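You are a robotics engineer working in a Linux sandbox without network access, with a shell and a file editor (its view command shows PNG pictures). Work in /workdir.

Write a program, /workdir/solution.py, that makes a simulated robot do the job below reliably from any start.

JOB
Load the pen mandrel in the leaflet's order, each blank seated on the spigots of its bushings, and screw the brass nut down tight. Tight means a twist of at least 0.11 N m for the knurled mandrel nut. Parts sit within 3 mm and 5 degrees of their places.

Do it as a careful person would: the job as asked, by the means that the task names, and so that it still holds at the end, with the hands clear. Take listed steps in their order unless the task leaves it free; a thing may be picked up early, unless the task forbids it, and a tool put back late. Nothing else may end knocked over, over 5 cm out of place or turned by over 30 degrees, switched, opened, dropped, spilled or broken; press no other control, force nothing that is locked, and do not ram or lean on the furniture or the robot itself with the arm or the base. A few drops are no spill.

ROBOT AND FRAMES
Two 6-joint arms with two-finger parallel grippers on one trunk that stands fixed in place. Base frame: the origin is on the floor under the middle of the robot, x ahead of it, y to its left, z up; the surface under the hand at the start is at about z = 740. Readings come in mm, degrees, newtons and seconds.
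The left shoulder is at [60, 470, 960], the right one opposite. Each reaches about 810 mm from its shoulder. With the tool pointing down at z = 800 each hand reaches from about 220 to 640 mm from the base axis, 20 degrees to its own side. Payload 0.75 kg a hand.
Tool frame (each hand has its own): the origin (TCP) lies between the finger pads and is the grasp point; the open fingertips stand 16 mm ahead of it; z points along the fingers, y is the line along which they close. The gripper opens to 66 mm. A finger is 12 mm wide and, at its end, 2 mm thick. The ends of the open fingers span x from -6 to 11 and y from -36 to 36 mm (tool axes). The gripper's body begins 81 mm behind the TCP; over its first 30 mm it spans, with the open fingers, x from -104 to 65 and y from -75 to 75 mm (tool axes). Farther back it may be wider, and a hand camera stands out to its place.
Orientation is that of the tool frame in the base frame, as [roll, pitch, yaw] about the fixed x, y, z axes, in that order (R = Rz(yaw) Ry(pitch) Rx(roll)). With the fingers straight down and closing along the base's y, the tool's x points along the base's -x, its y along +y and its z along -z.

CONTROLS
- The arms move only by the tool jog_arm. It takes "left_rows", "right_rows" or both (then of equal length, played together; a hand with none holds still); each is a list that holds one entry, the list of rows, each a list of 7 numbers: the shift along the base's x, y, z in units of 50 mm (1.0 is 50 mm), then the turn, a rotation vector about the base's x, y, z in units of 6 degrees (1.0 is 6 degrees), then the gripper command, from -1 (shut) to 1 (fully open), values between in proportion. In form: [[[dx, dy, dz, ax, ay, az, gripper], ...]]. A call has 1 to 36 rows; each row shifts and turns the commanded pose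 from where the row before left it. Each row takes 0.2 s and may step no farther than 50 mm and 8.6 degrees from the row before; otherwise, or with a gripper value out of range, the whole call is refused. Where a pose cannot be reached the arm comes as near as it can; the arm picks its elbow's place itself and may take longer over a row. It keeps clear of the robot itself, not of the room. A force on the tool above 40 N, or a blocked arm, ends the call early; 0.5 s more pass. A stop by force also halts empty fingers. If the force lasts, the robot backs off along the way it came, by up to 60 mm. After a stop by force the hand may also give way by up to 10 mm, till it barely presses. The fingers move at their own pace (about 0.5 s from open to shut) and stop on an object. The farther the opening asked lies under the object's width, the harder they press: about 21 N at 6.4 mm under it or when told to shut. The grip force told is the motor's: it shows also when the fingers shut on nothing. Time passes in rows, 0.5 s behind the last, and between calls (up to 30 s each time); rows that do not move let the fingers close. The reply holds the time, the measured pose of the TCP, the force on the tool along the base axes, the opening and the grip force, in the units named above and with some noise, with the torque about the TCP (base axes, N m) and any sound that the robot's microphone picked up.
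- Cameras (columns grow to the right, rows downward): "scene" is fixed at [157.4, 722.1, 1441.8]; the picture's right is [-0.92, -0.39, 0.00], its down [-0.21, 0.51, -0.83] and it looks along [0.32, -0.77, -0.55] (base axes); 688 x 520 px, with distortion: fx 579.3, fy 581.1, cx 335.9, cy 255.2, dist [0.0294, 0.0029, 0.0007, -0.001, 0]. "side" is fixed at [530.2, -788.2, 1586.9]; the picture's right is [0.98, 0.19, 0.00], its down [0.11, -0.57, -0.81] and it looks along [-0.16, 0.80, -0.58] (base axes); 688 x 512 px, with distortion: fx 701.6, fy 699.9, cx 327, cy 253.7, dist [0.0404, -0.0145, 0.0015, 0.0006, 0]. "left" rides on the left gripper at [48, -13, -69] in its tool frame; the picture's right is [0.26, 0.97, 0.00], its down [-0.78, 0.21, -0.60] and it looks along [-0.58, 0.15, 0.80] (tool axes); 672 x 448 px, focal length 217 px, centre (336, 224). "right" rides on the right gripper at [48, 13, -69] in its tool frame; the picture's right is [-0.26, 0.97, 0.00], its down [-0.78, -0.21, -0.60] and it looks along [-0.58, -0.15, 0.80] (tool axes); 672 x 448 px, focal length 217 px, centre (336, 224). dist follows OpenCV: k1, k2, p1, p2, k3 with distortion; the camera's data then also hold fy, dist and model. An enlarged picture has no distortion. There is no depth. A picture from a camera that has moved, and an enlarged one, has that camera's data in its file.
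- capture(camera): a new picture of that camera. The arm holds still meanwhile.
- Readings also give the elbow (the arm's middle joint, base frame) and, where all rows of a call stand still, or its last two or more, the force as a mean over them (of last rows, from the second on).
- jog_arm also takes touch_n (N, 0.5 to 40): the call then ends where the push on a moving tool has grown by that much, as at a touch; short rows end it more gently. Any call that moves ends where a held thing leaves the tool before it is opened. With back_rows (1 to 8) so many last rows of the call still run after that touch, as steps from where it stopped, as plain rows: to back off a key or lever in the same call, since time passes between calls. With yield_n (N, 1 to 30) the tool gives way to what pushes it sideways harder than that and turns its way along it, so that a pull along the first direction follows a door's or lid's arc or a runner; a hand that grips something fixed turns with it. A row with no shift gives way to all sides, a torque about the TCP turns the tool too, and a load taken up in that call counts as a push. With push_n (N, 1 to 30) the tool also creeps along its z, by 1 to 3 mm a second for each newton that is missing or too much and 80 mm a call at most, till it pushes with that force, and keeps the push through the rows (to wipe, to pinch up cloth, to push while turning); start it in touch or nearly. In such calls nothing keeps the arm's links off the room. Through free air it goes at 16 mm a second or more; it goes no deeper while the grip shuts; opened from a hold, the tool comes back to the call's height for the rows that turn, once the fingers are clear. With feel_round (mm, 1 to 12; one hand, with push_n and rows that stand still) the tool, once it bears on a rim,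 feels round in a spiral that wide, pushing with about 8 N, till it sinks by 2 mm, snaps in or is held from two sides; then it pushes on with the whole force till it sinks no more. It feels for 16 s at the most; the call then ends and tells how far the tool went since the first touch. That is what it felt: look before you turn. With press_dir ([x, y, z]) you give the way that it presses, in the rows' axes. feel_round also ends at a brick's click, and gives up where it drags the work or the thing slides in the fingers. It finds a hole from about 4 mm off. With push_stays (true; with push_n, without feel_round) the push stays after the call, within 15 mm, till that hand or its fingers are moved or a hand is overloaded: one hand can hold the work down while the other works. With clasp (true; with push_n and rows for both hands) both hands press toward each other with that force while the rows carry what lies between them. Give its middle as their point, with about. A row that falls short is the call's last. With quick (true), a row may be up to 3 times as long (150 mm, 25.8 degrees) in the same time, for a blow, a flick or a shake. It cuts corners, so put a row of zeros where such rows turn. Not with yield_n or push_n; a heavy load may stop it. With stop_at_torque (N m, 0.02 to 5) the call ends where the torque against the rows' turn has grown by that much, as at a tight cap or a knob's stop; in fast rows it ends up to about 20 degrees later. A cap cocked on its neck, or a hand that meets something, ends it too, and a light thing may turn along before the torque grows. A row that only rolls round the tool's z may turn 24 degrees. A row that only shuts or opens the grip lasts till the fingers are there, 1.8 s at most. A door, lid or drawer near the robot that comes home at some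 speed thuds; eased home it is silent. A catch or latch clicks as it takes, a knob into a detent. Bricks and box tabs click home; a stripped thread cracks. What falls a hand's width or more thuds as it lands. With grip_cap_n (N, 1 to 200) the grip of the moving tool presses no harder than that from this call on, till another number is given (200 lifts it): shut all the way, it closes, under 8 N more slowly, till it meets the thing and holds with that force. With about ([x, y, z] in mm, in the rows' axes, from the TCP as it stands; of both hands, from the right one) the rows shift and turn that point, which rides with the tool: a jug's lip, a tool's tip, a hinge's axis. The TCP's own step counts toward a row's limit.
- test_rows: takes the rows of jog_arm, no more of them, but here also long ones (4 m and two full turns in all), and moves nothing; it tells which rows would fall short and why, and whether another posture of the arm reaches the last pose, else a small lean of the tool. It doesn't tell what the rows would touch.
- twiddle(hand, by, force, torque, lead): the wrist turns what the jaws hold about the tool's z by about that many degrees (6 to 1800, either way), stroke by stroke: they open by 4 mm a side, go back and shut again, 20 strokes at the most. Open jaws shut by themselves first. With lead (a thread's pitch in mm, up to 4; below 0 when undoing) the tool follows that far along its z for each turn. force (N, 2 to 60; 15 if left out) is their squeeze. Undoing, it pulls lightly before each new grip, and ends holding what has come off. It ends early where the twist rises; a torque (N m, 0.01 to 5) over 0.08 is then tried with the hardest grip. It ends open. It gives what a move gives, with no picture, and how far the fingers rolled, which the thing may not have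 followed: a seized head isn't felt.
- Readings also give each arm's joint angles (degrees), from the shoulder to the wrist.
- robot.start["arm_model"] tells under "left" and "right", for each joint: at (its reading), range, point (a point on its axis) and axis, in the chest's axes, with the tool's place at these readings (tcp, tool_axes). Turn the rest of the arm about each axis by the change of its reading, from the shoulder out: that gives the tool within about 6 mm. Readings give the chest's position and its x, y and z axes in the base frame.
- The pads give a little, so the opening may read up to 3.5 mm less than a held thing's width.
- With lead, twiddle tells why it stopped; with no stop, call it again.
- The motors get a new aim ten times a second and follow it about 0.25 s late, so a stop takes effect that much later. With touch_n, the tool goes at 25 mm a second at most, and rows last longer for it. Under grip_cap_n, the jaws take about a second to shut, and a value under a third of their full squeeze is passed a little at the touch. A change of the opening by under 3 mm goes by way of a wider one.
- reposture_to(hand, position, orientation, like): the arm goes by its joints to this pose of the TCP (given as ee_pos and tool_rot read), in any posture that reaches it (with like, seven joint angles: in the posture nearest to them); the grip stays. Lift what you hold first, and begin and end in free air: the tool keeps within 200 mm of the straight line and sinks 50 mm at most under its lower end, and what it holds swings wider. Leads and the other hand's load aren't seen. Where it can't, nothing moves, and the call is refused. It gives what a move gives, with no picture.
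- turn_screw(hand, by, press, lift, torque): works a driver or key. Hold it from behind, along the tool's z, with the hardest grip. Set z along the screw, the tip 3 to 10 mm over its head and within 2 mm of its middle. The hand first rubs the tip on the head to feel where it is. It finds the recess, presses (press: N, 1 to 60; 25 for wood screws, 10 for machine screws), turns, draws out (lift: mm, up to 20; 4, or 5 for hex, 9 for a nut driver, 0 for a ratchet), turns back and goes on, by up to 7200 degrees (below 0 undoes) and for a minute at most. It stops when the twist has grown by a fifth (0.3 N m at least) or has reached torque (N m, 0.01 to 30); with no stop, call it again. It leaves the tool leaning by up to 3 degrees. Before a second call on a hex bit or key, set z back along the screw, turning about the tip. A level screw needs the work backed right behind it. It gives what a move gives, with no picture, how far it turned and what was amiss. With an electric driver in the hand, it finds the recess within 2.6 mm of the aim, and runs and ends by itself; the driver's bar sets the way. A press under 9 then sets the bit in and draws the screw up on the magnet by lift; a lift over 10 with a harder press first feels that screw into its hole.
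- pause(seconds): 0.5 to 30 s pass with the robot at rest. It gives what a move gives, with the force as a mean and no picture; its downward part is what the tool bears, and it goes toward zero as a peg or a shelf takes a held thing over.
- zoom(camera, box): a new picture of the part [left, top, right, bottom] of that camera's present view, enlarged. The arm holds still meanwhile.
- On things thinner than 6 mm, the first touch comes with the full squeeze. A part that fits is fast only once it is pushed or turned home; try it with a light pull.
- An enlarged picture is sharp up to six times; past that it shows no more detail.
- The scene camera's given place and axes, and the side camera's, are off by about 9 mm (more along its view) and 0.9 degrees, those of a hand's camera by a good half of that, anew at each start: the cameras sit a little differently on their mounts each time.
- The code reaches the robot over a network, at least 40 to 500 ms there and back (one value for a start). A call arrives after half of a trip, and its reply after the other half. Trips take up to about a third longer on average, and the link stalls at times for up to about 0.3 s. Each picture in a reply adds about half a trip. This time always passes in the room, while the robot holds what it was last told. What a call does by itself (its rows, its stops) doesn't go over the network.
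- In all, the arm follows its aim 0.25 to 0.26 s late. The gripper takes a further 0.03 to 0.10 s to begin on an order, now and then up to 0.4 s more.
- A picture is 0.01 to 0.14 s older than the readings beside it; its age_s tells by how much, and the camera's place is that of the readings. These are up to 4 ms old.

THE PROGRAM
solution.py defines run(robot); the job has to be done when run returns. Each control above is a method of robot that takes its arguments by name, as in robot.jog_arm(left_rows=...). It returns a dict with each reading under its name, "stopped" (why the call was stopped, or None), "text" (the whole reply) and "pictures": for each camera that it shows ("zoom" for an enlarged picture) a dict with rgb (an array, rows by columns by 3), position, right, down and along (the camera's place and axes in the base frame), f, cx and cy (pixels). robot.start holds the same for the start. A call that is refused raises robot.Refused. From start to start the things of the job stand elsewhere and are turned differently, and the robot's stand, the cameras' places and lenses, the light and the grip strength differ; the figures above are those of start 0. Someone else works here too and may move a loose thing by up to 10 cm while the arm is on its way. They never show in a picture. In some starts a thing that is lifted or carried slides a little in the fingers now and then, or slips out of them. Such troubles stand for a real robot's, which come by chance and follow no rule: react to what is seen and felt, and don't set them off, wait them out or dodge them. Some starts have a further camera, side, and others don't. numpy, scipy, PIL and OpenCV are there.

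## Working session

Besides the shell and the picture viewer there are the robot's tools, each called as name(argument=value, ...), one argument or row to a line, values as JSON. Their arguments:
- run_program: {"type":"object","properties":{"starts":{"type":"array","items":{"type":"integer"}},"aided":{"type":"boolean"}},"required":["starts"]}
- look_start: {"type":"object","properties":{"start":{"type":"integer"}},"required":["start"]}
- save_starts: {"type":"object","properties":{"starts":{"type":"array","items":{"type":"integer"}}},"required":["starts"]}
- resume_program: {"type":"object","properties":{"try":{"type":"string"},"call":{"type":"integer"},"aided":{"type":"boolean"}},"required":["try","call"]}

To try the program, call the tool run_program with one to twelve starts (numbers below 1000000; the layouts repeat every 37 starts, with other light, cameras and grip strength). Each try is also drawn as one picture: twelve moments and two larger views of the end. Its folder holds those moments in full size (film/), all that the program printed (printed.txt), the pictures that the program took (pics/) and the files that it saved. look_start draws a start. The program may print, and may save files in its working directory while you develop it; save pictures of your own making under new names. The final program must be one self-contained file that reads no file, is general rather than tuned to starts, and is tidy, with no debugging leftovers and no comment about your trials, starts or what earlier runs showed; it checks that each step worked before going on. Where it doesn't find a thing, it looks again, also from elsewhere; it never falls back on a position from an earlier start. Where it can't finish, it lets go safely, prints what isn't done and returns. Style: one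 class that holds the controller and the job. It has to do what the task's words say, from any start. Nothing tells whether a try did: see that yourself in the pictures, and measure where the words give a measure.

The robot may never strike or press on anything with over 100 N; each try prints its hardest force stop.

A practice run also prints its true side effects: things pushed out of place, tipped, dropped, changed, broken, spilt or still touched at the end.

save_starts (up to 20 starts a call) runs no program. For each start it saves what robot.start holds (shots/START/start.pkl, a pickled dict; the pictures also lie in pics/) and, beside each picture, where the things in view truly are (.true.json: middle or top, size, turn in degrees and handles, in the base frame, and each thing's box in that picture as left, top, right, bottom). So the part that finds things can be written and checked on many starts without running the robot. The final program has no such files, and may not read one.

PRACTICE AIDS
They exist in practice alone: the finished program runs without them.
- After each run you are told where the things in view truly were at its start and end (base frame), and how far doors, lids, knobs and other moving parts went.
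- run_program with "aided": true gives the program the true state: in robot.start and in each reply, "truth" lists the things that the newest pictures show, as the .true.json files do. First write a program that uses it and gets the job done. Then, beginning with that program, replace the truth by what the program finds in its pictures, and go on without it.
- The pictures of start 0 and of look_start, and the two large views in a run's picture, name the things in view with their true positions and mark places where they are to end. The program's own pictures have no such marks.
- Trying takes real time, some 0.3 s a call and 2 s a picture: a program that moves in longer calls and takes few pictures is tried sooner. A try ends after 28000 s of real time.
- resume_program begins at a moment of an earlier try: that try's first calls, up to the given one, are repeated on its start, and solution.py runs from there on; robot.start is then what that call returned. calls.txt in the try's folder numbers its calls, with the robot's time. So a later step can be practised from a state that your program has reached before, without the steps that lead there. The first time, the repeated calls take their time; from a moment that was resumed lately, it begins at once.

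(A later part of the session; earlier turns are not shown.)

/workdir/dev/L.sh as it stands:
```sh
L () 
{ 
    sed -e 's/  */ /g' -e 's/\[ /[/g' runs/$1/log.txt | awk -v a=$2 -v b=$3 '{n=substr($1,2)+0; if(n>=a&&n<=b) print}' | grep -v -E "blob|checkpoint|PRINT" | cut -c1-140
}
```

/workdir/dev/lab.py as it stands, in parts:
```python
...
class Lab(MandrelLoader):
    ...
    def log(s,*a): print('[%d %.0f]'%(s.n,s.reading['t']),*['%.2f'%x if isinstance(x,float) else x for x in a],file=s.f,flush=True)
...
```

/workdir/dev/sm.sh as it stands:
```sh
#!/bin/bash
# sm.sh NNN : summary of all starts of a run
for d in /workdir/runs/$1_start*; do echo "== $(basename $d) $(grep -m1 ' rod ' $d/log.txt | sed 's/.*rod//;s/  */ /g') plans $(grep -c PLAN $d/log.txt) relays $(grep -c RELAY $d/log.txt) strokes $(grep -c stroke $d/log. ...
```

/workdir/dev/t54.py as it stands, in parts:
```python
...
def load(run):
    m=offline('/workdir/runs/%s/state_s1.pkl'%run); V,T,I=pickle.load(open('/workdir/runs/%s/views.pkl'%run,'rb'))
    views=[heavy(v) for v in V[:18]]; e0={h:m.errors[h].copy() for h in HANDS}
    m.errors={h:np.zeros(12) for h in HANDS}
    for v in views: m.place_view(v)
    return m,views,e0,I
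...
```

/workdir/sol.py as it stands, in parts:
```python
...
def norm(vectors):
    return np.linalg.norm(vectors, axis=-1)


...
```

run_program(
  starts=[84,27,32,25,58,108,35,73,156,38,76,83],
)

```text
start 84: the program ran to its end; ended at 1885 s after 1159 calls; force stops 0; side effects: none; picture: runs/041_start84/film.png
truly, at the start (base frame, mm): black spacer middle [330.0, 258.0, 747.0], turned -140.0 degrees; end bushing middle [522.0, 287.0, 749.0], turned 76.0 degrees; purple pen blank middle [395.0, 42.0, 766.0], turned -52.0 degrees; middle bushing middle [364.0, 196.0, 752.0], turned -88.0 degrees; yellow pen blank middle [482.0, 183.0, 762.0], turned 131.0 degrees; end bushing middle [464.0, -39.0, 767.0], turned -83.0 degrees; black spacer middle [374.0, -130.0, 747.0], turned -99.0 degrees; nylon washer middle [369.0, -51.0, 768.0], turned -83.0 degrees; knurled mandrel nut middle [504.0, 49.0, 748.0], turned -110.0 degrees; maple peg middle [273.0, -203.0, 784.0], turned -90.0 degrees; maple peg middle [328.0, -203.0, 784.0], turned -90.0 degrees; maple peg middle [383.0, -203.0, 784.0], turned -90.0 degrees; right peg board middle [440.0, -42.0, 760.0], turned -83.0 degrees; maple peg middle [273.0, -257.0, 784.0], turned -90.0 degrees; maple peg middle [328.0, -257.0, 784.0], turned -90.0 degrees; maple peg middle [383.0, -257.0, 784.0], turned -90.0 degrees
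truly, at the end (base frame, mm): black spacer middle [398.0, 120.0, 920.0], turned 59.0 degrees; end bushing middle [398.0, 120.0, 793.0], turned 58.0 degrees; purple pen blank middle [397.0, 120.0, 821.0], turned 179.0 degrees; middle bushing middle [398.0, 120.0, 852.0], turned -28.0 degrees; yellow pen blank middle [398.0, 120.0, 880.0], turned 90.0 degrees; end bushing middle [398.0, 120.0, 904.0], turned -112.0 degrees; black spacer middle [398.0, 120.0, 777.0], turned -22.0 degrees; nylon washer middle [398.0, 120.0, 929.0], turned -46.0 degrees; knurled mandrel nut middle [398.0, 120.0, 940.0], turned 66.0 degrees; mug tree post middle [363.0, -580.0, 862.0], turned -90.0 degrees; mug tree foot middle [348.0, -400.0, 751.0], turned -90.0 degrees; maple peg middle [273.0, -257.0, 784.0], turned -90.0 degrees; star knob middle [383.0, 485.0, 753.0], turned -90.0 degrees; amber pressure plate middle [263.0, 540.0, 745.0], turned -90.0 degrees; maple peg middle [328.0, -257.0, 784.0], turned -90.0 degrees; post board middle [328.0, -580.0, 749.0], turned -90.0 degrees

start 27: the program ran to its end; ended at 1532 s after 1121 calls; force stops 0; side effects: none; picture: runs/041_start27/film.png
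truly, at the start (base frame, mm): black spacer middle [435.0, 121.0, 765.0], turned -16.0 degrees; end bushing middle [353.0, -46.0, 749.0], turned 87.0 degrees; purple pen blank middle [357.0, 64.0, 766.0], turned 95.0 degrees; middle bushing middle [297.0, 207.0, 752.0], turned 116.0 degrees; yellow pen blank middle [292.0, 34.0, 762.0], turned 162.0 degrees; end bushing middle [393.0, -184.0, 767.0], turned -92.0 degrees; black spacer middle [461.0, -135.0, 747.0], turned -102.0 degrees; nylon washer middle [297.0, -181.0, 768.0], turned -92.0 degrees; knurled mandrel nut middle [520.0, 58.0, 748.0], turned 90.0 degrees; right peg board middle [369.0, -183.0, 760.0], turned -92.0 degrees; maple peg middle [273.0, -353.0, 784.0], turned -90.0 degrees; left peg board middle [389.0, 142.0, 760.0], turned -86.0 degrees; maple peg middle [328.0, -353.0, 784.0], turned -90.0 degrees; maple peg middle [383.0, -353.0, 784.0], turned -90.0 degrees; maple peg middle [273.0, -407.0, 784.0], turned -90.0 degrees; maple peg middle [328.0, -407.0, 784.0], turned -90.0 degrees
truly, at the end (base frame, mm): black spacer middle [398.0, -30.0, 777.0], turned 90.0 degrees; end bushing middle [398.0, -30.0, 793.0], turned -174.0 degrees; purple pen blank middle [397.0, -31.0, 821.0], turned 92.0 degrees; middle bushing middle [398.0, -30.0, 852.0], turned 28.0 degrees; yellow pen blank middle [398.0, -31.0, 880.0], turned -91.0 degrees; end bushing middle [398.0, -30.0, 904.0], turned 9.0 degrees; black spacer middle [398.0, -30.0, 920.0], turned 30.0 degrees; nylon washer middle [397.0, -30.0, 929.0], turned 169.0 degrees; knurled mandrel nut middle [398.0, -30.0, 940.0], turned 16.0 degrees; maple peg middle [273.0, -407.0, 784.0], turned -90.0 degrees; maple peg middle [328.0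, -407.0, 784.0], turned -90.0 degrees; maple peg middle [273.0, -353.0, 784.0], turned -90.0 degrees; maple peg middle [328.0, -353.0, 784.0], turned -90.0 degrees; maple peg middle [383.0, -407.0, 784.0], turned -90.0 degrees; maple peg middle [383.0, -353.0, 784.0], turned -90.0 degrees; amber pressure plate middle [263.0, 390.0, 745.0], turned -90.0 degrees

start 32: the program ran to its end; ended at 1267 s after 1001 calls; force stops 0; side effects: none; picture: runs/041_start32/film.png
truly, at the start (base frame, mm): black spacer middle [360.0, 94.0, 747.0], turned 54.0 degrees; end bushing middle [517.0, 74.0, 749.0], turned -67.0 degrees; purple pen blank middle [435.0, 164.0, 774.0], turned -14.0 degrees; middle bushing middle [561.0, 339.0, 752.0], turned 23.0 degrees; yellow pen blank middle [376.0, -160.0, 762.0], turned -88.0 degrees; end bushing middle [401.0, -36.0, 767.0], turned -71.0 degrees; black spacer middle [507.0, 209.0, 747.0], turned -141.0 degrees; nylon washer middle [310.0, -68.0, 768.0], turned -71.0 degrees; knurled mandrel nut middle [269.0, 186.0, 748.0], turned 125.0 degrees; mug tree post middle [413.0, -580.0, 862.0], turned -90.0 degrees; left peg board middle [450.0, 316.0, 760.0], turned -93.0 degrees; maple peg middle [323.0, -257.0, 784.0], turned -90.0 degrees; mug tree foot middle [398.0, -400.0, 751.0], turned -90.0 degrees; maple peg middle [378.0, -257.0, 784.0], turned -90.0 degrees; post board middle [378.0, -580.0, 749.0], turned -90.0 degrees; right peg board middle [378.0, -44.0, 760.0], turned -71.0 degrees
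truly, at the end (base frame, mm): black spacer middle [448.0, 120.0, 777.0], turned -42.0 degrees; end bushing middle [448.0, 120.0, 793.0], turned -90.0 degrees; purple pen blank middle [448.0, 121.0, 821.0], turned 0.0 degrees; middle bushing middle [448.0, 120.0, 852.0], turned 130.0 degrees; yellow pen blank middle [448.0, 120.0, 880.0], turned -4.0 degrees; end bushing middle [448.0, 120.0, 904.0], turned -95.0 degrees; black spacer middle [448.0, 120.0, 920.0], turned 157.0 degrees; nylon washer middle [448.0, 120.0, 929.0], turned -32.0 degrees; knurled mandrel nut middle [448.0, 120.0, 940.0], turned -6.0 degrees; mug tree post middle [413.0, -580.0, 862.0], turned -90.0 degrees; amber pressure plate middle [313.0, 540.0, 745.0], turned -90.0 degrees; maple peg middle [323.0, -257.0, 784.0], turned -90.0 degrees; mug tree foot middle [398.0, -400.0, 751.0], turned -90.0 degrees; post board middle [378.0, -580.0, 749.0], turned -90.0 degrees; star knob middle [433.0, 485.0, 753.0], turned -90.0 degrees; maple peg middle [378.0, -257.0, 784.0], turned -90.0 degrees

start 25: the program ran to its end; ended at 1292 s after 1063 calls; force stops 0; side effects: none; picture: runs/041_start25/film.png
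truly, at the start (base frame, mm): black spacer middle [428.0, 203.0, 747.0], turned -131.0 degrees; end bushing middle [413.0, 306.0, 767.0], turned 143.0 degrees; purple pen blank middle [530.0, 30.0, 766.0], turned -94.0 degrees; middle bushing middle [472.0, 63.0, 752.0], turned -12.0 degrees; yellow pen blank middle [523.0, 178.0, 762.0], turned -116.0 degrees; end bushing middle [449.0, -39.0, 767.0], turned -87.0 degrees; black spacer middle [378.0, -152.0, 747.0], turned -23.0 degrees; nylon washer middle [353.0, -44.0, 768.0], turned -87.0 degrees; knurled mandrel nut middle [475.0, -134.0, 748.0], turned 97.0 degrees; maple peg middle [323.0, -203.0, 784.0], turned -90.0 degrees; maple peg middle [378.0, -203.0, 784.0], turned -90.0 degrees; maple peg middle [323.0, -257.0, 784.0], turned -90.0 degrees; maple peg middle [433.0, -203.0, 784.0], turned -90.0 degrees; maple peg middle [378.0, -257.0, 784.0], turned -90.0 degrees; right peg board middle [425.0, -40.0, 760.0], turned -87.0 degrees; maple peg middle [433.0, -257.0, 784.0], turned -90.0 degrees
truly, at the end (base frame, mm): black spacer middle [448.0, 120.0, 777.0], turned -133.0 degrees; end bushing middle [448.0, 120.0, 793.0], turned -140.0 degrees; purple pen blank middle [448.0, 121.0, 821.0], turned -107.0 degrees; middle bushing middle [448.0, 120.0, 852.0], turned -37.0 degrees; yellow pen blank middle [448.0, 121.0, 880.0], turned -1.0 degrees; end bushing middle [448.0, 120.0, 904.0], turned -65.0 degrees; black spacer middle [448.0, 120.0, 920.0], turned -50.0 degrees; nylon washer middle [448.0, 120.0, 929.0], turned -44.0 degrees; knurled mandrel nut middle [448.0, 120.0, 940.0], turned 20.0 degrees; mug tree post middle [413.0, -580.0, 862.0], turned -90.0 degrees; maple peg middle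 [323.0, -257.0, 784.0], turned -90.0 degrees; amber pressure plate middle [313.0, 540.0, 745.0], turned -90.0 degrees; mug tree foot middle [398.0, -400.0, 751.0], turned -90.0 degrees; post board middle [378.0, -580.0, 749.0], turned -90.0 degrees; star knob middle [433.0, 485.0, 753.0], turned -90.0 degrees; maple peg middle [378.0, -257.0, 784.0], turned -90.0 degrees

start 58: the program ran to its end; ended at 1689 s after 1226 calls; force stops 0; side effects: none; picture: runs/041_start58/film.png
truly, at the start (base frame, mm): black spacer middle [550.0, 320.0, 747.0], turned 170.0 degrees; end bushing middle [504.0, 107.0, 749.0], turned 105.0 degrees; purple pen blank middle [466.0, 342.0, 766.0], turned -168.0 degrees; middle bushing middle [575.0, 119.0, 752.0], turned -110.0 degrees; yellow pen blank middle [566.0, 40.0, 762.0], turned -120.0 degrees; end bushing middle [515.0, -26.0, 767.0], turned -86.0 degrees; black spacer middle [394.0, 203.0, 747.0], turned -109.0 degrees; nylon washer middle [420.0, -33.0, 768.0], turned -86.0 degrees; knurled mandrel nut middle [488.0, -134.0, 748.0], turned 21.0 degrees; mug tree post middle [413.0, -580.0, 862.0], turned -90.0 degrees; left peg board middle [433.0, 270.0, 760.0], turned -90.0 degrees; maple peg middle [323.0, -257.0, 784.0], turned -90.0 degrees; mug tree foot middle [398.0, -400.0, 751.0], turned -90.0 degrees; star knob middle [433.0, 485.0, 753.0], turned -90.0 degrees; maple peg middle [378.0, -257.0, 784.0], turned -90.0 degrees; post board middle [378.0, -580.0, 749.0], turned -90.0 degrees
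truly, at the end (base frame, mm): black spacer middle [448.0, 120.0, 777.0], turned 124.0 degrees; end bushing middle [448.0, 120.0, 793.0], turned -119.0 degrees; purple pen blank middle [448.0, 120.0, 821.0], turned -95.0 degrees; middle bushing middle [448.0, 120.0, 852.0], turned -122.0 degrees; yellow pen blank middle [448.0, 120.0, 880.0], turned 89.0 degrees; end bushing middle [448.0, 120.0, 904.0], turned -73.0 degrees; black spacer middle [448.0, 120.0, 920.0], turned -37.0 degrees; nylon washer middle [448.0, 120.0, 929.0], turned -75.0 degrees; knurled mandrel nut middle [448.0, 120.0, 940.0], turned -44.0 degrees; mug tree post middle [413.0, -580.0, 862.0], turned -90.0 degrees; maple peg middle [323.0, -257.0, 784.0], turned -90.0 degrees; mug tree foot middle [398.0, -400.0, 751.0], turned -90.0 degrees; amber pressure plate middle [313.0, 540.0, 745.0], turned -90.0 degrees; maple peg middle [378.0, -257.0, 784.0], turned -90.0 degrees; post board middle [378.0, -580.0, 749.0], turned -90.0 degrees; star knob middle [433.0, 485.0, 753.0], turned -90.0 degrees

start 108: the program ran to its end; ended at 1151 s after 844 calls; force stops 0; side effects: none; picture: runs/041_start108/film.png
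truly, at the start (base frame, mm): black spacer middle [285.0, -6.0, 747.0], turned -154.0 degrees; end bushing middle [466.0, 306.0, 747.0], turned 151.0 degrees; purple pen blank middle [327.0, 98.0, 750.0], turned 178.0 degrees; middle bushing middle [522.0, -53.0, 752.0], turned 48.0 degrees; yellow pen blank middle [376.0, -186.0, 750.0], turned -107.0 degrees; end bushing middle [452.0, -112.0, 767.0], turned -89.0 degrees; black spacer middle [525.0, 75.0, 747.0], turned -56.0 degrees; nylon washer middle [356.0, -114.0, 768.0], turned -89.0 degrees; knurled mandrel nut middle [285.0, 98.0, 748.0], turned -108.0 degrees; maple peg middle [273.0, -253.0, 784.0], turned -90.0 degrees; maple peg middle [328.0, -253.0, 784.0], turned -90.0 degrees; maple peg middle [383.0, -253.0, 784.0], turned -90.0 degrees; maple peg middle [273.0, -307.0, 784.0], turned -90.0 degrees; maple peg middle [328.0, -307.0, 784.0], turned -90.0 degrees; right peg board middle [428.0, -112.0, 760.0], turned -89.0 degrees; left peg board middle [453.0, 223.0, 760.0], turned -124.0 degrees
truly, at the end (base frame, mm): black spacer middle [398.0, 70.0, 777.0], turned -120.0 degrees; end bushing middle [398.0, 70.0, 793.0], turned -44.0 degrees; purple pen blank middle [398.0, 71.0, 821.0], turned -89.0 degrees; middle bushing middle [398.0, 70.0, 852.0], turned 39.0 degrees; yellow pen blank middle [398.0, 70.0, 880.0], turned 90.0 degrees; end bushing middle [398.0, 70.0, 904.0], turned -117.0 degrees; black spacer middle [398.0, 70.0, 920.0], turned -44.0 degrees; nylon washer middle [398.0, 70.0, 929.0], turned -62.0 degrees; knurled mandrel nut middle [398.0, 70.0, 940.0], turned 160.0 degrees; mug tree post middle [363.0, -630.0, 862.0], turned -90.0 degrees; maple peg middle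 [273.0, -307.0, 784.0], turned -90.0 degrees; maple peg middle [328.0, -307.0, 784.0], turned -90.0 degrees; mug tree foot middle [348.0, -450.0, 751.0], turned -90.0 degrees; maple peg middle [383.0, -307.0, 784.0], turned -90.0 degrees; amber pressure plate middle [263.0, 490.0, 745.0], turned -90.0 degrees; maple peg middle [273.0, -253.0, 784.0], turned -90.0 degrees

start 35: the program ran to its end; ended at 1695 s after 1050 calls; force stops 0; side effects: none; picture: runs/041_start35/film.png
truly, at the start (base frame, mm): black spacer middle [330.0, 73.0, 747.0], turned -143.0 degrees; end bushing middle [311.0, 159.0, 749.0], turned 18.0 degrees; purple pen blank middle [453.0, 234.0, 766.0], turned 73.0 degrees; middle bushing middle [269.0, 313.0, 752.0], turned 165.0 degrees; yellow pen blank middle [506.0, 207.0, 762.0], turned 149.0 degrees; end bushing middle [449.0, -4.0, 767.0], turned -76.0 degrees; black spacer middle [468.0, -107.0, 747.0], turned 77.0 degrees; nylon washer middle [356.0, -27.0, 768.0], turned -76.0 degrees; knurled mandrel nut middle [225.0, 38.0, 748.0], turned -88.0 degrees; maple peg middle [273.0, -153.0, 784.0], turned -90.0 degrees; maple peg middle [328.0, -153.0, 784.0], turned -90.0 degrees; maple peg middle [383.0, -153.0, 784.0], turned -90.0 degrees; maple peg middle [273.0, -207.0, 784.0], turned -90.0 degrees; maple peg middle [328.0, -207.0, 784.0], turned -90.0 degrees; right peg board middle [426.0, -10.0, 760.0], turned -76.0 degrees; maple peg middle [383.0, -207.0, 784.0], turned -90.0 degrees
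truly, at the end (base frame, mm): black spacer middle [398.0, 170.0, 777.0], turned 127.0 degrees; end bushing middle [398.0, 170.0, 793.0], turned -92.0 degrees; purple pen blank middle [398.0, 170.0, 821.0], turned 87.0 degrees; middle bushing middle [398.0, 170.0, 852.0], turned 120.0 degrees; yellow pen blank middle [398.0, 170.0, 880.0], turned 91.0 degrees; end bushing middle [399.0, 170.0, 904.0], turned -44.0 degrees; black spacer middle [398.0, 170.0, 920.0], turned 24.0 degrees; nylon washer middle [398.0, 170.0, 929.0], turned -72.0 degrees; knurled mandrel nut middle [398.0, 170.0, 940.0], turned -27.0 degrees; mug tree post middle [363.0, -530.0, 862.0], turned -90.0 degrees; post board middle [328.0, -530.0, 749.0], turned -90.0 degrees; star knob middle [383.0, 535.0, 753.0], turned -90.0 degrees; mug tree foot middle [348.0, -350.0, 751.0], turned -90.0 degrees; amber pressure plate middle [263.0, 590.0, 745.0], turned -90.0 degrees; maple peg middle [273.0, -207.0, 784.0], turned -90.0 degrees; left peg board middle [383.0, 320.0, 760.0], turned -90.0 degrees

start 73: the program ran to its end; ended at 1133 s after 822 calls; force stops 0; side effects: none; picture: runs/041_start73/film.png
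truly, at the start (base frame, mm): black spacer middle [428.0, 301.0, 747.0], turned -30.0 degrees; end bushing middle [241.0, 119.0, 749.0], turned -116.0 degrees; purple pen blank middle [503.0, 68.0, 766.0], turned -122.0 degrees; middle bushing middle [428.0, 43.0, 760.0], turned -24.0 degrees; yellow pen blank middle [463.0, -212.0, 762.0], turned -158.0 degrees; end bushing middle [388.0, -85.0, 767.0], turned -91.0 degrees; black spacer middle [334.0, -144.0, 747.0], turned -125.0 degrees; nylon washer middle [293.0, -83.0, 768.0], turned -91.0 degrees; knurled mandrel nut middle [310.0, 70.0, 748.0], turned -132.0 degrees; left peg board middle [383.0, 220.0, 760.0], turned -90.0 degrees; maple peg middle [273.0, -253.0, 784.0], turned -90.0 degrees; maple peg middle [328.0, -253.0, 784.0], turned -90.0 degrees; right peg board middle [365.0, -84.0, 760.0], turned -91.0 degrees; maple peg middle [383.0, -253.0, 784.0], turned -90.0 degrees; maple peg middle [273.0, -307.0, 784.0], turned -90.0 degrees; maple peg middle [328.0, -307.0, 784.0], turned -90.0 degrees
truly, at the end (base frame, mm): black spacer middle [398.0, 70.0, 777.0], turned -45.0 degrees; end bushing middle [398.0, 70.0, 793.0], turned -157.0 degrees; purple pen blank middle [398.0, 70.0, 821.0], turned -92.0 degrees; middle bushing middle [398.0, 70.0, 852.0], turned -86.0 degrees; yellow pen blank middle [398.0, 69.0, 880.0], turned 2.0 degrees; end bushing middle [398.0, 70.0, 904.0], turned -121.0 degrees; black spacer middle [398.0, 70.0, 920.0], turned -86.0 degrees; nylon washer middle [398.0, 70.0, 929.0], turned -29.0 degrees; knurled mandrel nut middle [398.0, 70.0, 940.0], turned 104.0 degrees; mug tree post middle [363.0, -630.0, 862.0], turned -90.0 degrees; maple peg middle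 [273.0, -307.0, 784.0], turned -90.0 degrees; maple peg middle [328.0, -307.0, 784.0], turned -90.0 degrees; mug tree foot middle [348.0, -450.0, 751.0], turned -90.0 degrees; amber pressure plate middle [263.0, 490.0, 745.0], turned -90.0 degrees; maple peg middle [383.0, -307.0, 784.0], turned -90.0 degrees; star knob middle [383.0, 435.0, 753.0], turned -90.0 degrees

start 156: the program ran to its end; ended at 1647 s after 1090 calls; force stops 0; side effects: none; picture: runs/041_start156/film.png
truly, at the start (base frame, mm): black spacer middle [352.0, -59.0, 747.0], turned -14.0 degrees; end bushing middle [241.0, -6.0, 749.0], turned -133.0 degrees; purple pen blank middle [508.0, -122.0, 766.0], turned 113.0 degrees; middle bushing middle [262.0, -64.0, 752.0], turned 89.0 degrees; yellow pen blank middle [281.0, -117.0, 762.0], turned 57.0 degrees; end bushing middle [361.0, -202.0, 767.0], turned -70.0 degrees; black spacer middle [423.0, -24.0, 755.0], turned -126.0 degrees; nylon washer middle [271.0, -235.0, 768.0], turned -70.0 degrees; knurled mandrel nut middle [306.0, -6.0, 748.0], turned -70.0 degrees; right peg board middle [339.0, -210.0, 760.0], turned -70.0 degrees; maple peg middle [328.0, -353.0, 784.0], turned -90.0 degrees; maple peg middle [273.0, -353.0, 784.0], turned -90.0 degrees; maple peg middle [383.0, -353.0, 784.0], turned -90.0 degrees; left peg board middle [383.0, 120.0, 760.0], turned -90.0 degrees; maple peg middle [328.0, -407.0, 784.0], turned -90.0 degrees; maple peg middle [273.0, -407.0, 784.0], turned -90.0 degrees
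truly, at the end (base frame, mm): black spacer middle [398.0, -30.0, 920.0], turned -8.0 degrees; end bushing middle [398.0, -30.0, 793.0], turned -121.0 degrees; purple pen blank middle [398.0, -31.0, 821.0], turned -179.0 degrees; middle bushing middle [398.0, -30.0, 852.0], turned 28.0 degrees; yellow pen blank middle [398.0, -30.0, 880.0], turned -1.0 degrees; end bushing middle [398.0, -30.0, 904.0], turned -101.0 degrees; black spacer middle [398.0, -30.0, 777.0], turned 54.0 degrees; nylon washer middle [398.0, -30.0, 929.0], turned 125.0 degrees; knurled mandrel nut middle [398.0, -30.0, 940.0], turned -138.0 degrees; maple peg middle [273.0, -407.0, 784.0], turned -90.0 degrees; maple peg middle [328.0, -407.0, 784.0], turned -90.0 degrees; maple peg middle [273.0, -353.0, 784.0], turned -90.0 degrees; maple peg middle [328.0, -353.0, 784.0], turned -90.0 degrees; maple peg middle [383.0, -407.0, 784.0], turned -90.0 degrees; maple peg middle [383.0, -353.0, 784.0], turned -90.0 degrees; amber pressure plate middle [263.0, 390.0, 745.0], turned -90.0 degrees

start 38: the program ran to its end; ended at 1351 s after 899 calls; force stops 0; side effects: none; picture: runs/041_start38/film.png
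truly, at the start (base frame, mm): black spacer middle [301.0, 58.0, 747.0], turned 59.0 degrees; end bushing middle [511.0, 184.0, 749.0], turned 122.0 degrees; purple pen blank middle [474.0, 197.0, 766.0], turned -92.0 degrees; middle bushing middle [394.0, -64.0, 760.0], turned -165.0 degrees; yellow pen blank middle [455.0, 25.0, 762.0], turned 157.0 degrees; end bushing middle [358.0, -211.0, 767.0], turned -98.0 degrees; black spacer middle [476.0, -132.0, 747.0], turned -61.0 degrees; nylon washer middle [263.0, -197.0, 768.0], turned -98.0 degrees; knurled mandrel nut middle [488.0, -331.0, 748.0], turned 3.0 degrees; left peg board middle [383.0, 120.0, 760.0], turned -90.0 degrees; right peg board middle [335.0, -207.0, 760.0], turned -98.0 degrees; maple peg middle [328.0, -353.0, 784.0], turned -90.0 degrees; maple peg middle [273.0, -353.0, 784.0], turned -90.0 degrees; maple peg middle [383.0, -353.0, 784.0], turned -90.0 degrees; maple peg middle [328.0, -407.0, 784.0], turned -90.0 degrees; maple peg middle [273.0, -407.0, 784.0], turned -90.0 degrees
truly, at the end (base frame, mm): black spacer middle [398.0, -30.0, 920.0], turned 110.0 degrees; end bushing middle [398.0, -30.0, 793.0], turned 135.0 degrees; purple pen blank middle [398.0, -30.0, 821.0], turned -90.0 degrees; middle bushing middle [398.0, -30.0, 852.0], turned 119.0 degrees; yellow pen blank middle [398.0, -29.0, 880.0], turned 179.0 degrees; end bushing middle [398.0, -30.0, 904.0], turned 0.0 degrees; black spacer middle [398.0, -30.0, 777.0], turned 62.0 degrees; nylon washer middle [398.0, -30.0, 929.0], turned -180.0 degrees; knurled mandrel nut middle [398.0, -30.0, 940.0], turned -22.0 degrees; maple peg middle [273.0, -407.0, 784.0], turned -90.0 degrees; maple peg middle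 [328.0, -407.0, 784.0], turned -90.0 degrees; maple peg middle [273.0, -353.0, 784.0], turned -90.0 degrees; maple peg middle [328.0, -353.0, 784.0], turned -90.0 degrees; maple peg middle [383.0, -407.0, 784.0], turned -90.0 degrees; maple peg middle [383.0, -353.0, 784.0], turned -90.0 degrees; amber pressure plate middle [263.0, 390.0, 745.0], turned -90.0 degrees

start 76: the program ran to its end; ended at 1216 s after 932 calls; force stops 0; side effects: none; picture: runs/041_start76/film.png
truly, at the start (base frame, mm): black spacer middle [420.0, 258.0, 747.0], turned -86.0 degrees; end bushing middle [465.0, 121.0, 749.0], turned 81.0 degrees; purple pen blank middle [360.0, 71.0, 766.0], turned 139.0 degrees; middle bushing middle [355.0, -24.0, 752.0], turned 144.0 degrees; yellow pen blank middle [351.0, -234.0, 750.0], turned -12.0 degrees; end bushing middle [375.0, -144.0, 767.0], turned -77.0 degrees; black spacer middle [534.0, -36.0, 747.0], turned -39.0 degrees; nylon washer middle [281.0, -166.0, 768.0], turned -77.0 degrees; knurled mandrel nut middle [518.0, -53.0, 748.0], turned -68.0 degrees; right peg board middle [352.0, -149.0, 760.0], turned -77.0 degrees; maple peg middle [323.0, -303.0, 784.0], turned -90.0 degrees; left peg board middle [457.0, 192.0, 760.0], turned -101.0 degrees; maple peg middle [378.0, -303.0, 784.0], turned -90.0 degrees; maple peg middle [433.0, -303.0, 784.0], turned -90.0 degrees; maple peg middle [323.0, -357.0, 784.0], turned -90.0 degrees; maple peg middle [378.0, -357.0, 784.0], turned -90.0 degrees
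truly, at the end (base frame, mm): black spacer middle [448.0, 20.0, 777.0], turned 12.0 degrees; end bushing middle [448.0, 20.0, 793.0], turned 120.0 degrees; purple pen blank middle [448.0, 20.0, 821.0], turned -178.0 degrees; middle bushing middle [448.0, 20.0, 852.0], turned 112.0 degrees; yellow pen blank middle [448.0, 20.0, 880.0], turned -90.0 degrees; end bushing middle [448.0, 20.0, 904.0], turned -129.0 degrees; black spacer middle [448.0, 20.0, 920.0], turned -20.0 degrees; nylon washer middle [448.0, 20.0, 929.0], turned -145.0 degrees; knurled mandrel nut middle [448.0, 20.0, 940.0], turned -113.0 degrees; maple peg middle [323.0, -357.0, 784.0], turned -90.0 degrees; maple peg middle [378.0, -357.0, 784.0], turned -90.0 degrees; maple peg middle [323.0, -303.0, 784.0], turned -90.0 degrees; mug tree post middle [413.0, -680.0, 862.0], turned -90.0 degrees; maple peg middle [378.0, -303.0, 784.0], turned -90.0 degrees; maple peg middle [433.0, -357.0, 784.0], turned -90.0 degrees; amber pressure plate middle [313.0, 440.0, 745.0], turned -90.0 degrees

start 83: the program ran to its end; ended at 1400 s after 978 calls; force stops 0; side effects: none; picture: runs/041_start83/film.png
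truly, at the start (base frame, mm): black spacer middle [514.0, -9.0, 747.0], turned -117.0 degrees; end bushing middle [347.0, 124.0, 749.0], turned -147.0 degrees; purple pen blank middle [444.0, 128.0, 766.0], turned 111.0 degrees; middle bushing middle [242.0, 161.0, 752.0], turned -97.0 degrees; yellow pen blank middle [304.0, 23.0, 778.0], turned -105.0 degrees; end bushing middle [375.0, -74.0, 767.0], turned -74.0 degrees; black spacer middle [305.0, 142.0, 747.0], turned 57.0 degrees; nylon washer middle [282.0, -101.0, 768.0], turned -74.0 degrees; knurled mandrel nut middle [306.0, 29.0, 748.0], turned 133.0 degrees; right peg board middle [352.0, -81.0, 760.0], turned -74.0 degrees; maple peg middle [273.0, -253.0, 784.0], turned -90.0 degrees; maple peg middle [328.0, -253.0, 784.0], turned -90.0 degrees; maple peg middle [383.0, -253.0, 784.0], turned -90.0 degrees; left peg board middle [383.0, 220.0, 760.0], turned -90.0 degrees; maple peg middle [273.0, -307.0, 784.0], turned -90.0 degrees; maple peg middle [328.0, -307.0, 784.0], turned -90.0 degrees
truly, at the end (base frame, mm): black spacer middle [398.0, 70.0, 777.0], turned -165.0 degrees; end bushing middle [398.0, 70.0, 793.0], turned -146.0 degrees; purple pen blank middle [398.0, 71.0, 821.0], turned 179.0 degrees; middle bushing middle [398.0, 70.0, 852.0], turned -9.0 degrees; yellow pen blank middle [398.0, 70.0, 880.0], turned -93.0 degrees; end bushing middle [398.0, 70.0, 904.0], turned -80.0 degrees; black spacer middle [398.0, 70.0, 920.0], turned -25.0 degrees; nylon washer middle [398.0, 70.0, 929.0], turned -51.0 degrees; knurled mandrel nut middle [398.0, 70.0, 940.0], turned 33.0 degrees; mug tree post middle [363.0, -630.0, 862.0], turned -90.0 degrees; maple peg middle [273.0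, -307.0, 784.0], turned -90.0 degrees; maple peg middle [328.0, -307.0, 784.0], turned -90.0 degrees; mug tree foot middle [348.0, -450.0, 751.0], turned -90.0 degrees; maple peg middle [383.0, -307.0, 784.0], turned -90.0 degrees; amber pressure plate middle [263.0, 490.0, 745.0], turned -90.0 degrees; maple peg middle [273.0, -253.0, 784.0], turned -90.0 degrees
```

```bash
cd /workdir; bash dev/sm.sh 041 | cut -c1-170 | head -70
```

```text
== 041_start108  [395.5 64.8 940.4] 526.06 plans 9 relays 0 strokes 14  left 0.00  [844 1151] cpu 106.51
[844 1151] PRINT The mandrel is loaded and the nut is tight.
== 041_start156  [393.7 -30.9 941.7] 551.49 plans 11 relays 0 strokes 18  right 8.00  right 8.00  [1090 1647] cpu 266.43
[120 234] TROUBLE in advance Runtime the spacer is no longer where it was seen
[226 420] RECOVERED 0
[794 1038] SAYS jog_arm ['stopped in row 1 (right hand): the held thing left the tool; the commanded pose is now the measured one']
[794 1038] TROUBLE in advance Runtime the right arm stopped: stopped in row 1 (right hand): the held thing left the tool; the commanded pose is now th
[852 1162] RECOVERED 8
[979 1416] SAYS jog_arm ['right hand out of reach, approached as far as the arm can: row 2 (row 2: the arm is stretched; short by 6.0 mm and 3.0 degre
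[979 1416] TROUBLE in advance Runtime the right arm stopped: out of reach
[1084 1636] RECOVERED 9
[1090 1647] PRINT The mandrel is loaded and the nut is tight.
== 041_start25  [443.4 121. 945.9] 518.52 plans 10 relays 1 strokes 12  left 0.00  left 0.00  [1063 1292] cpu 111.87
[1019 1234] SAYS jog_arm ['stopped in row 24 (left hand): the held thing left the tool; the commanded pose is now the measured one']
[1019 1234] TROUBLE in advance Runtime the left arm stopped: stopped in row 24 (left hand): the held thing left the tool; the commanded pose is now th
[1057 1282] RECOVERED 9
[1063 1292] PRINT The mandrel is loaded and the nut is tight.
== 041_start27  [392.7 -31.4 941.7] 550.56 plans 10 relays 0 strokes 16  right 8.00  [1121 1532] cpu 163.49
[843 947] TROUBLE in start_nut Runtime the nut does not go onto the rod
[923 1105] RECOVERED 8
[1121 1532] PRINT The mandrel is loaded and the nut is tight.
== 041_start32  [441.8 122.7 938. ] 516.13 plans 10 relays 1 strokes 11  left 0.00  [1001 1267] cpu 112.30
[875 941] TROUBLE in start_nut Runtime the nut does not go onto the rod
[995 1257] RECOVERED 9
[1001 1267] PRINT The mandrel is loaded and the nut is tight.
== 041_start35  [403.3 174.3 941.8] 453.08 plans 12 relays 1 strokes 11  left 0.00  [1050 1695] cpu 143.87
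[80 205] TROUBLE in advance Runtime the spacer is no longer where it was seen
[182 398] RECOVERED 0
[795 1129] TROUBLE in start_nut Runtime the nut cannot be made out in the fingers
[868 1281] RECOVERED 8
[1050 1695] PRINT The mandrel is loaded and the nut is tight.
== 041_start38  [396.4 -29.8 943.1] 554.01 plans 10 relays 0 strokes 17  right 16.00  [899 1351] cpu 182.36
[510 661] TROUBLE in advance Runtime the spacer is no longer where it was seen
[584 810] RECOVERED 6
[899 1351] PRINT The mandrel is loaded and the nut is tight.
== 041_start58  [449.7 118.9 942.5] 524.56 plans 14 relays 3 strokes 13  left 0.00  [1226 1689] cpu 184.96
[126 231] TROUBLE in advance Runtime the yellow blank is no longer where it was seen
[226 397] RECOVERED 0
[515 710] TROUBLE in advance Runtime the yellow blank is no longer where it was seen
[600 861] RECOVERED 4
[1226 1689] PRINT The mandrel is loaded and the nut is tight.
== 041_start73  [397.9 71.8 939.4] 522.26 plans 9 relays 0 strokes 12  left 0.00  [822 1133] cpu 133.79
[822 1133] PRINT The mandrel is loaded and the nut is tight.
== 041_start76  [441. 21.2 940.3] 588.69 plans 10 relays 1 strokes 20  left 24.00  [932 1216] cpu 113.29
[932 1216] PRINT The mandrel is loaded and the nut is tight.
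== 041_start83  [397. 71.9 942.3] 521.56 plans 10 relays 0 strokes 14  left 0.00  [978 1400] cpu 143.73
[706 869] TROUBLE in advance Runtime the nut is no longer where it was seen
[765 992] RECOVERED 8
[978 1400] PRINT The mandrel is loaded and the nut is tight.
== 041_start84  [399.8 117.1 941.5] 489.90 plans 11 relays 0 strokes 11  left 0.00  [1159 1885] cpu 161.10
[148 305] TROUBLE in advance Runtime the end bushing is no longer where it was seen
[246 500] RECOVERED 1
[896 1287] TROUBLE in start_nut Runtime the nut does not go onto the rod
[973 1450] RECOVERED 8
[1159 1885] PRINT The mandrel is loaded and the nut is tight.
```

```bash
cd /workdir && . dev/L.sh; for x in "27 843" "32 875" "84 896"; do set -- $x; n=$(grep "PLAN nut" runs/041_start$1/log.txt | head -1 | sed 's/^\[\([0-9]*\).*/\1/'); echo "== $1"; L 041_start$1 $n $2 | awk 'NR==1||NR>6' | head -15 | cut -c1-110;  L 041_start$1 $(($2-1)) $(($2+130)) | grep -E "feel|seen_on|PLAN|SWEEP" | head -5| cut -c1-110; done
```

```text
== 27
[635 763] PLAN nut left (0, 30, 0) 2.06 up1.0
[671 806] fit#58 look_in_hand 1 sc 0.64 sz-0.0 d [0.6 -0.7 0.9] tilt1.3 tool [2.4 -0.1 12.1]
[672 806] fit#59 see_tip 1 sc 0.74 sz-0.1 d [-0.7 0.9 -1.6] tilt0.0 tool [25.7 -0.6 48.9]
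[677 810] glide 5 err [-0.6 1. -0.3] tilt1.0
[678 810] fit#60 see_tip 1 sc 0.71 sz0.0 d [-0.1 0.1 0. ] tilt0.0 tool [14.6 -0.4 35.9]
[679 810] fit#61 look_in_hand 1 sc 0.63 sz0.0 d [-0.2 0.4 0.1] tilt1.0 tool [2.6 0.1 11.9]
[684 816] glide 5 err [-0.1 0.6 0.2] tilt1.3
[693 823] glide 9 err [-0.3 -1.2 5.4] tilt1.1
[698 828] glide 5 err [-0.3 0.4 -0.3] tilt0.9
[703 832] glide 5 err [-1.1 0.6 -0.5] tilt0.8
[710 838] glide 7 err [0.6 0.7 2.1] tilt1.7
[712 839] glide 2 err [-0.6 -0.1 1. ] tilt1.9
[724 849] glide 12 err [0.6 0.4 2.1] tilt2.4
[728 852] glide 4 err [-0.3 -0.4 0.5] tilt2.9
[732 856] glide 4 err [0.7 -0.1 9. ] tilt2.9
[843 947] feel False 145 err [-0.1 2. -1.2] stall 80 -1.19 F [-0.7, 0.6, 0.7] rimz 937.71
[870 988] fit#62 seen_on_rod 1 sc 0.21 sz-0.9 d [2.4 -0. -19.7] tilt3.5 tool [17.6 -4.5 81.9]
[923 1105] PLAN nut right (0, 8, 0) 0.60 up1.0
== 32
[691 780] PLAN nut left (45, 8, 0) 0.41 up1.0
[717 811] fit#60 look_in_hand 1 sc 0.67 sz-0.2 d [1.6 -2.3 0.1] tilt0.7 tool [-0.7 -0.5 13.3]
[718 811] fit#61 see_tip 1 sc 0.70 sz0.0 d [0.7 -0.5 0.6] tilt0.0 tool [4.4 0.6 63.6]
[725 818] glide 7 err [-0.8 0.7 0.1] tilt0.7
[726 818] fit#62 see_tip 1 sc 0.71 sz-0.0 d [0.1 0. -0.1] tilt0.0 tool [3. -1. 49.]
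[727 818] fit#63 look_in_hand 1 sc 0.69 sz-0.1 d [0.8 -0.8 -0.2] tilt0.4 tool [-1.8 -0.5 13.7]
[736 826] glide 9 err [0.2 0.1 -0. ] tilt0.2
[743 832] glide 7 err [0.8 -0.4 4.7] tilt1.2
[750 838] glide 7 err [-0. -0.1 -2.7] tilt1.5
[755 842] glide 5 err [0.7 -0.5 -2.4] tilt2.0
[759 845] glide 4 err [0.5 -0.6 3.9] tilt2.1
[764 849] glide 5 err [1. -1.1 -2.4] tilt2.2
[768 853] glide 4 err [1. -1.1 4. ] tilt2.2
[773 857] glide 5 err [0.7 -0.8 -2.2] tilt2.7
[778 861] glide 5 err [0.5 0.4 2.3] tilt2.2
[875 941] feel False 125 err [-0.9 1.8 -1.7] stall 98 -1.20 F [-1.8, 0.7, 4.9] rimz 936.28
[881 948] fit#64 seen_on_rod 1 sc 0.70 sz-0.1 d [0.4 -0.6 2.8] tilt0.6 tool [12.6 -2.4 50.1]
[881 948] SWEEP left 0.00
[883 954] fit#65 seen_on_rod 1 sc 0.67 sz-0.0 d [-0.7 -0.2 -0.1] tilt0.4 tool [1.4 -0.3 37.6]
[897 990] fit#66 seen_on_rod 1 sc 0.69 sz-0.0 d [-0.4 -0. -0.5] tilt0.4 tool [2.4 -2.1 10.3]
== 84
[706 1079] PLAN nut left (285, 30, 0) 1.93 up1.0
[735 1117] fit#62 look_in_hand 1 sc 0.66 sz-0.1 d [2.4 0. 0.2] tilt1.5 tool [2.9 2.2 12.9]
[736 1117] fit#63 see_tip 1 sc 0.69 sz-0.0 d [0.5 0.1 -0. ] tilt0.0 tool [24. -2.9 50.3]
[741 1124] glide 5 err [-0.1 0.9 -0.6] tilt0.6
[742 1124] fit#64 see_tip 1 sc 0.67 sz0.0 d [-0. 0.1 0.1] tilt0.0 tool [15.2 2.3 34.7]
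[743 1124] fit#65 look_in_hand 1 sc 0.67 sz0.0 d [-0.4 0.2 -0.4] tilt0.6 tool [3.4 1.9 13.1]
[746 1129] glide 3 err [-0.3 0.2 0.5] tilt0.7
[752 1135] glide 6 err [0.6 -0.9 5. ] tilt0.8
[761 1145] glide 9 err [0.6 -0.2 -1.9] tilt1.1
[768 1152] glide 7 err [0.2 -0.6 -0.7] tilt1.2
[773 1158] glide 5 err [-0.2 0.4 2.3] tilt1.3
[779 1164] glide 6 err [-0.8 0.1 -0.8] tilt1.1
[784 1169] glide 5 err [-0.3 0.2 2.6] tilt1.1
[787 1172] glide 3 err [-0.2 0.4 -0.7] tilt1.5
[792 1178] glide 5 err [-0. -0.2 4.4] tilt2.0
[896 1287] feel False 135 err [-0.2 1.6 -0.5] stall 76 -0.79 F [-2.1, 1.4, 12.2] rimz 938.29
[920 1321] fit#66 seen_on_rod 1 sc 0.14 sz-0.3 d [1.2 0.9 -12.1] tilt2.1 tool [15.8 -2.8 69.2]
[973 1450] PLAN nut left (45, 8, 0) 0.40 up1.0
```

```bash
cd /workdir && cat > dev/t63.py <<'EOF'
from lab import *
import glob,re
# the nut's mouth: heights and side offsets against the measured tip while it is set on
for d in sys.argv[1:]:
    d='/workdir/runs/'+d; L=open(d+'/log.txt').read().split('\n'); V,T,_=pickle.load(open(d+'/views.pkl','rb')); F=pickle.load(open(d+'/fits.pkl','rb'))
    i=next(i for i,l in enumerate(L) if 'PLAN nut' in l and 'RELAY' not in l)
    j=next(k for k in range(i,len(L)) if ' feel ' in L[k]); n1=int(L[j][1:].split()[0])
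    k=max(k for k in range(i,j) if 'see_tip' in L[k]); n0=int(L[k][1:].split()[0]); tip=F[int(re.search(r'#(\d+)',L[k]).group(1))][0].place
    P=np.array([t['pos']-tip for t in T if 'pos' in t and n0<t['n']<=n1+4]); rim=float(L[j].split()[-1])-tip[2]
    print(d[-11:],L[j].split()[3],'rim %.1f'%rim,' '.join('%.0f:%.1f'%(norm(p[:2]),p[2]) for p in P[3:48]))
EOF
cd dev; python3 t63.py 041_start27 041_start32 041_start84 041_start108 041_start73 041_start76 041_start38 040_start26 040_start28 040_start29 | cut -c1-420
```

```text
041_start27 False rim -1.0 5:6.2 5:2.8 4:1.8 5:1.4 4:0.3 5:0.7 5:-0.7 4:-0.7 4:-0.8 4:-0.8 3:-1.0 3:-0.9 3:-0.6 3:-0.7 3:-0.7 3:1.7 2:3.4 1:1.3 2:2.4 1:2.4 1:1.0 1:2.4 2:0.1 1:-2.7 1:-2.7 1:-2.7 1:-2.8 1:-2.8 1:-2.6 1:2.5 2:0.9 1:2.0 1:1.2 1:0.1 1:-1.2 0:-0.4 1:-1.0 1:-0.8 1:-0.4 1:-2.6 1:-2.7 1:-2.7 1:-2.7 1:-2.8 1:-1.4
041_start32 False rim -1.3 6:12.6 5:9.0 4:8.5 4:7.5 4:3.7 5:2.9 5:1.5 5:-0.2 5:-1.3 5:-1.3 5:-1.3 5:-1.2 5:-1.3 5:-1.3 5:-1.0 5:-1.1 5:-1.1 4:-1.1 5:-1.1 5:-1.1 1:-0.9 1:-1.1 1:-1.1 1:-1.3 1:-1.3 1:-1.3 1:-1.3 1:-1.2 1:-1.2 1:-1.2 1:-1.2 1:-1.2 1:-1.2 1:-1.2 1:-1.2 1:-1.1 1:-1.1 1:-1.1 1:-1.2 1:-1.1 1:-1.0 2:-0.9 2:-1.1 1:-3.0 1:-3.0
041_start84 False rim -1.0 4:2.0 4:-0.7 5:-1.0 5:-0.9 5:-0.9 5:-1.0 5:-0.9 5:-0.3 4:-0.8 4:-0.8 5:-0.8 5:-0.8 5:-0.8 4:-0.6 5:0.1 1:-1.1 1:-0.9 1:-0.0 1:0.2 2:0.8 0:0.3 1:0.8 1:-2.4 0:-2.4 0:-2.4 0:-2.4 0:-2.4 1:-2.5 1:-2.4 2:-0.4 2:0.3 2:0.7 1:0.8 1:-2.3 1:-2.3 1:-2.2 1:-2.2 1:-2.2 1:-2.1 1:0.4 1:0.8 2:-0.3 2:-0.3 2:-0.5 2:-0.4
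41_start108 True rim -0.7 5:16.0 4:15.4 5:14.6 5:9.4 4:8.3 4:6.4 4:4.4 4:4.0 5:2.6 5:2.5 5:2.4 4:-0.6 4:-0.7 4:-0.7 4:-0.7 4:-0.7 5:-0.7 5:-0.6 4:-0.6 5:1.9 2:2.5 1:1.9 1:0.7 1:-1.3 1:-1.9 1:-3.0 1:-3.0 1:-3.0 1:-3.0 1:-3.0
041_start73 True rim -1.5 3:18.3 5:16.9 4:14.9 4:9.7 4:7.5 4:5.5 4:3.1 4:1.5 3:-1.0 3:-1.5 4:-1.6 4:-1.4 5:-1.5 4:-1.5 4:-1.4 4:-0.9 5:1.1 1:0.7 0:-3.4 0:-3.4 0:-3.4 0:-3.4 0:-3.4
041_start76 True rim -1.2 5:2.0 5:4.4 3:3.3 4:4.0 4:1.8 5:1.4 3:-1.3 3:-1.3 4:-1.3 5:-1.3 4:-1.3 3:2.1 0:2.7 1:1.1 1:1.2 2:2.3 1:2.8 1:3.0 1:3.3 1:3.3 1:3.2 1:3.0 1:1.3 1:2.9 0:2.3 1:1.5 1:3.2 2:1.6 1:2.1 1:-1.2 0:-1.3 1:-3.1 1:-3.2 1:-3.2 1:-3.2 1:-3.2
041_start38 True rim -1.4 6:8.2 3:6.8 4:3.9 5:1.3 5:-0.2 4:-1.6 5:-1.4 5:-1.5 4:-1.2 5:-1.4 6:3.2 1:4.5 1:1.1 1:-0.6 1:-3.3 1:-3.4 1:-3.4 1:-3.4 1:-3.4
040_start26 True rim -1.5 4:19.0 4:18.5 5:15.8 4:13.5 4:10.8 4:8.0 4:4.7 4:4.1 4:1.3 4:1.1 5:-1.4 5:-1.4 5:-1.5 5:-1.5 5:-1.5 5:-1.4 5:-1.1 4:-1.3 5:-1.6 6:-0.7 4:-0.8 5:-0.4 1:-0.4 0:-0.4 3:-1.0 1:-0.6 1:-0.4 1:1.6 0:-1.7 0:-3.4 0:-3.4 0:-3.5 0:-3.5 0:-3.5
040_start28 True rim -1.3 4:4.8 4:3.4 4:4.0 4:3.7 5:2.7 4:1.8 5:-0.5 4:-1.5 4:-1.4 4:-1.4 5:-1.3 5:-1.3 5:-1.3 6:-0.5 6:0.9 1:0.8 1:-3.3 1:-3.3 1:-3.4 1:-3.4 1:-3.4
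040_start29 True rim -1.5 6:18.5 6:17.9 2:14.1 6:12.9 4:9.6 5:7.4 5:6.0 5:2.5 5:2.2 4:-0.5 6:-0.9 6:-1.4 6:-1.5 6:-1.4 6:-1.5 6:-1.5 6:-1.3 5:-1.2 5:-1.2 6:-1.2 5:3.3 1:3.6 1:3.7 0:3.6 0:1.1 1:-1.5 1:-3.4 1:-3.4 0:-3.4 0:-3.4 0:-3.4
```

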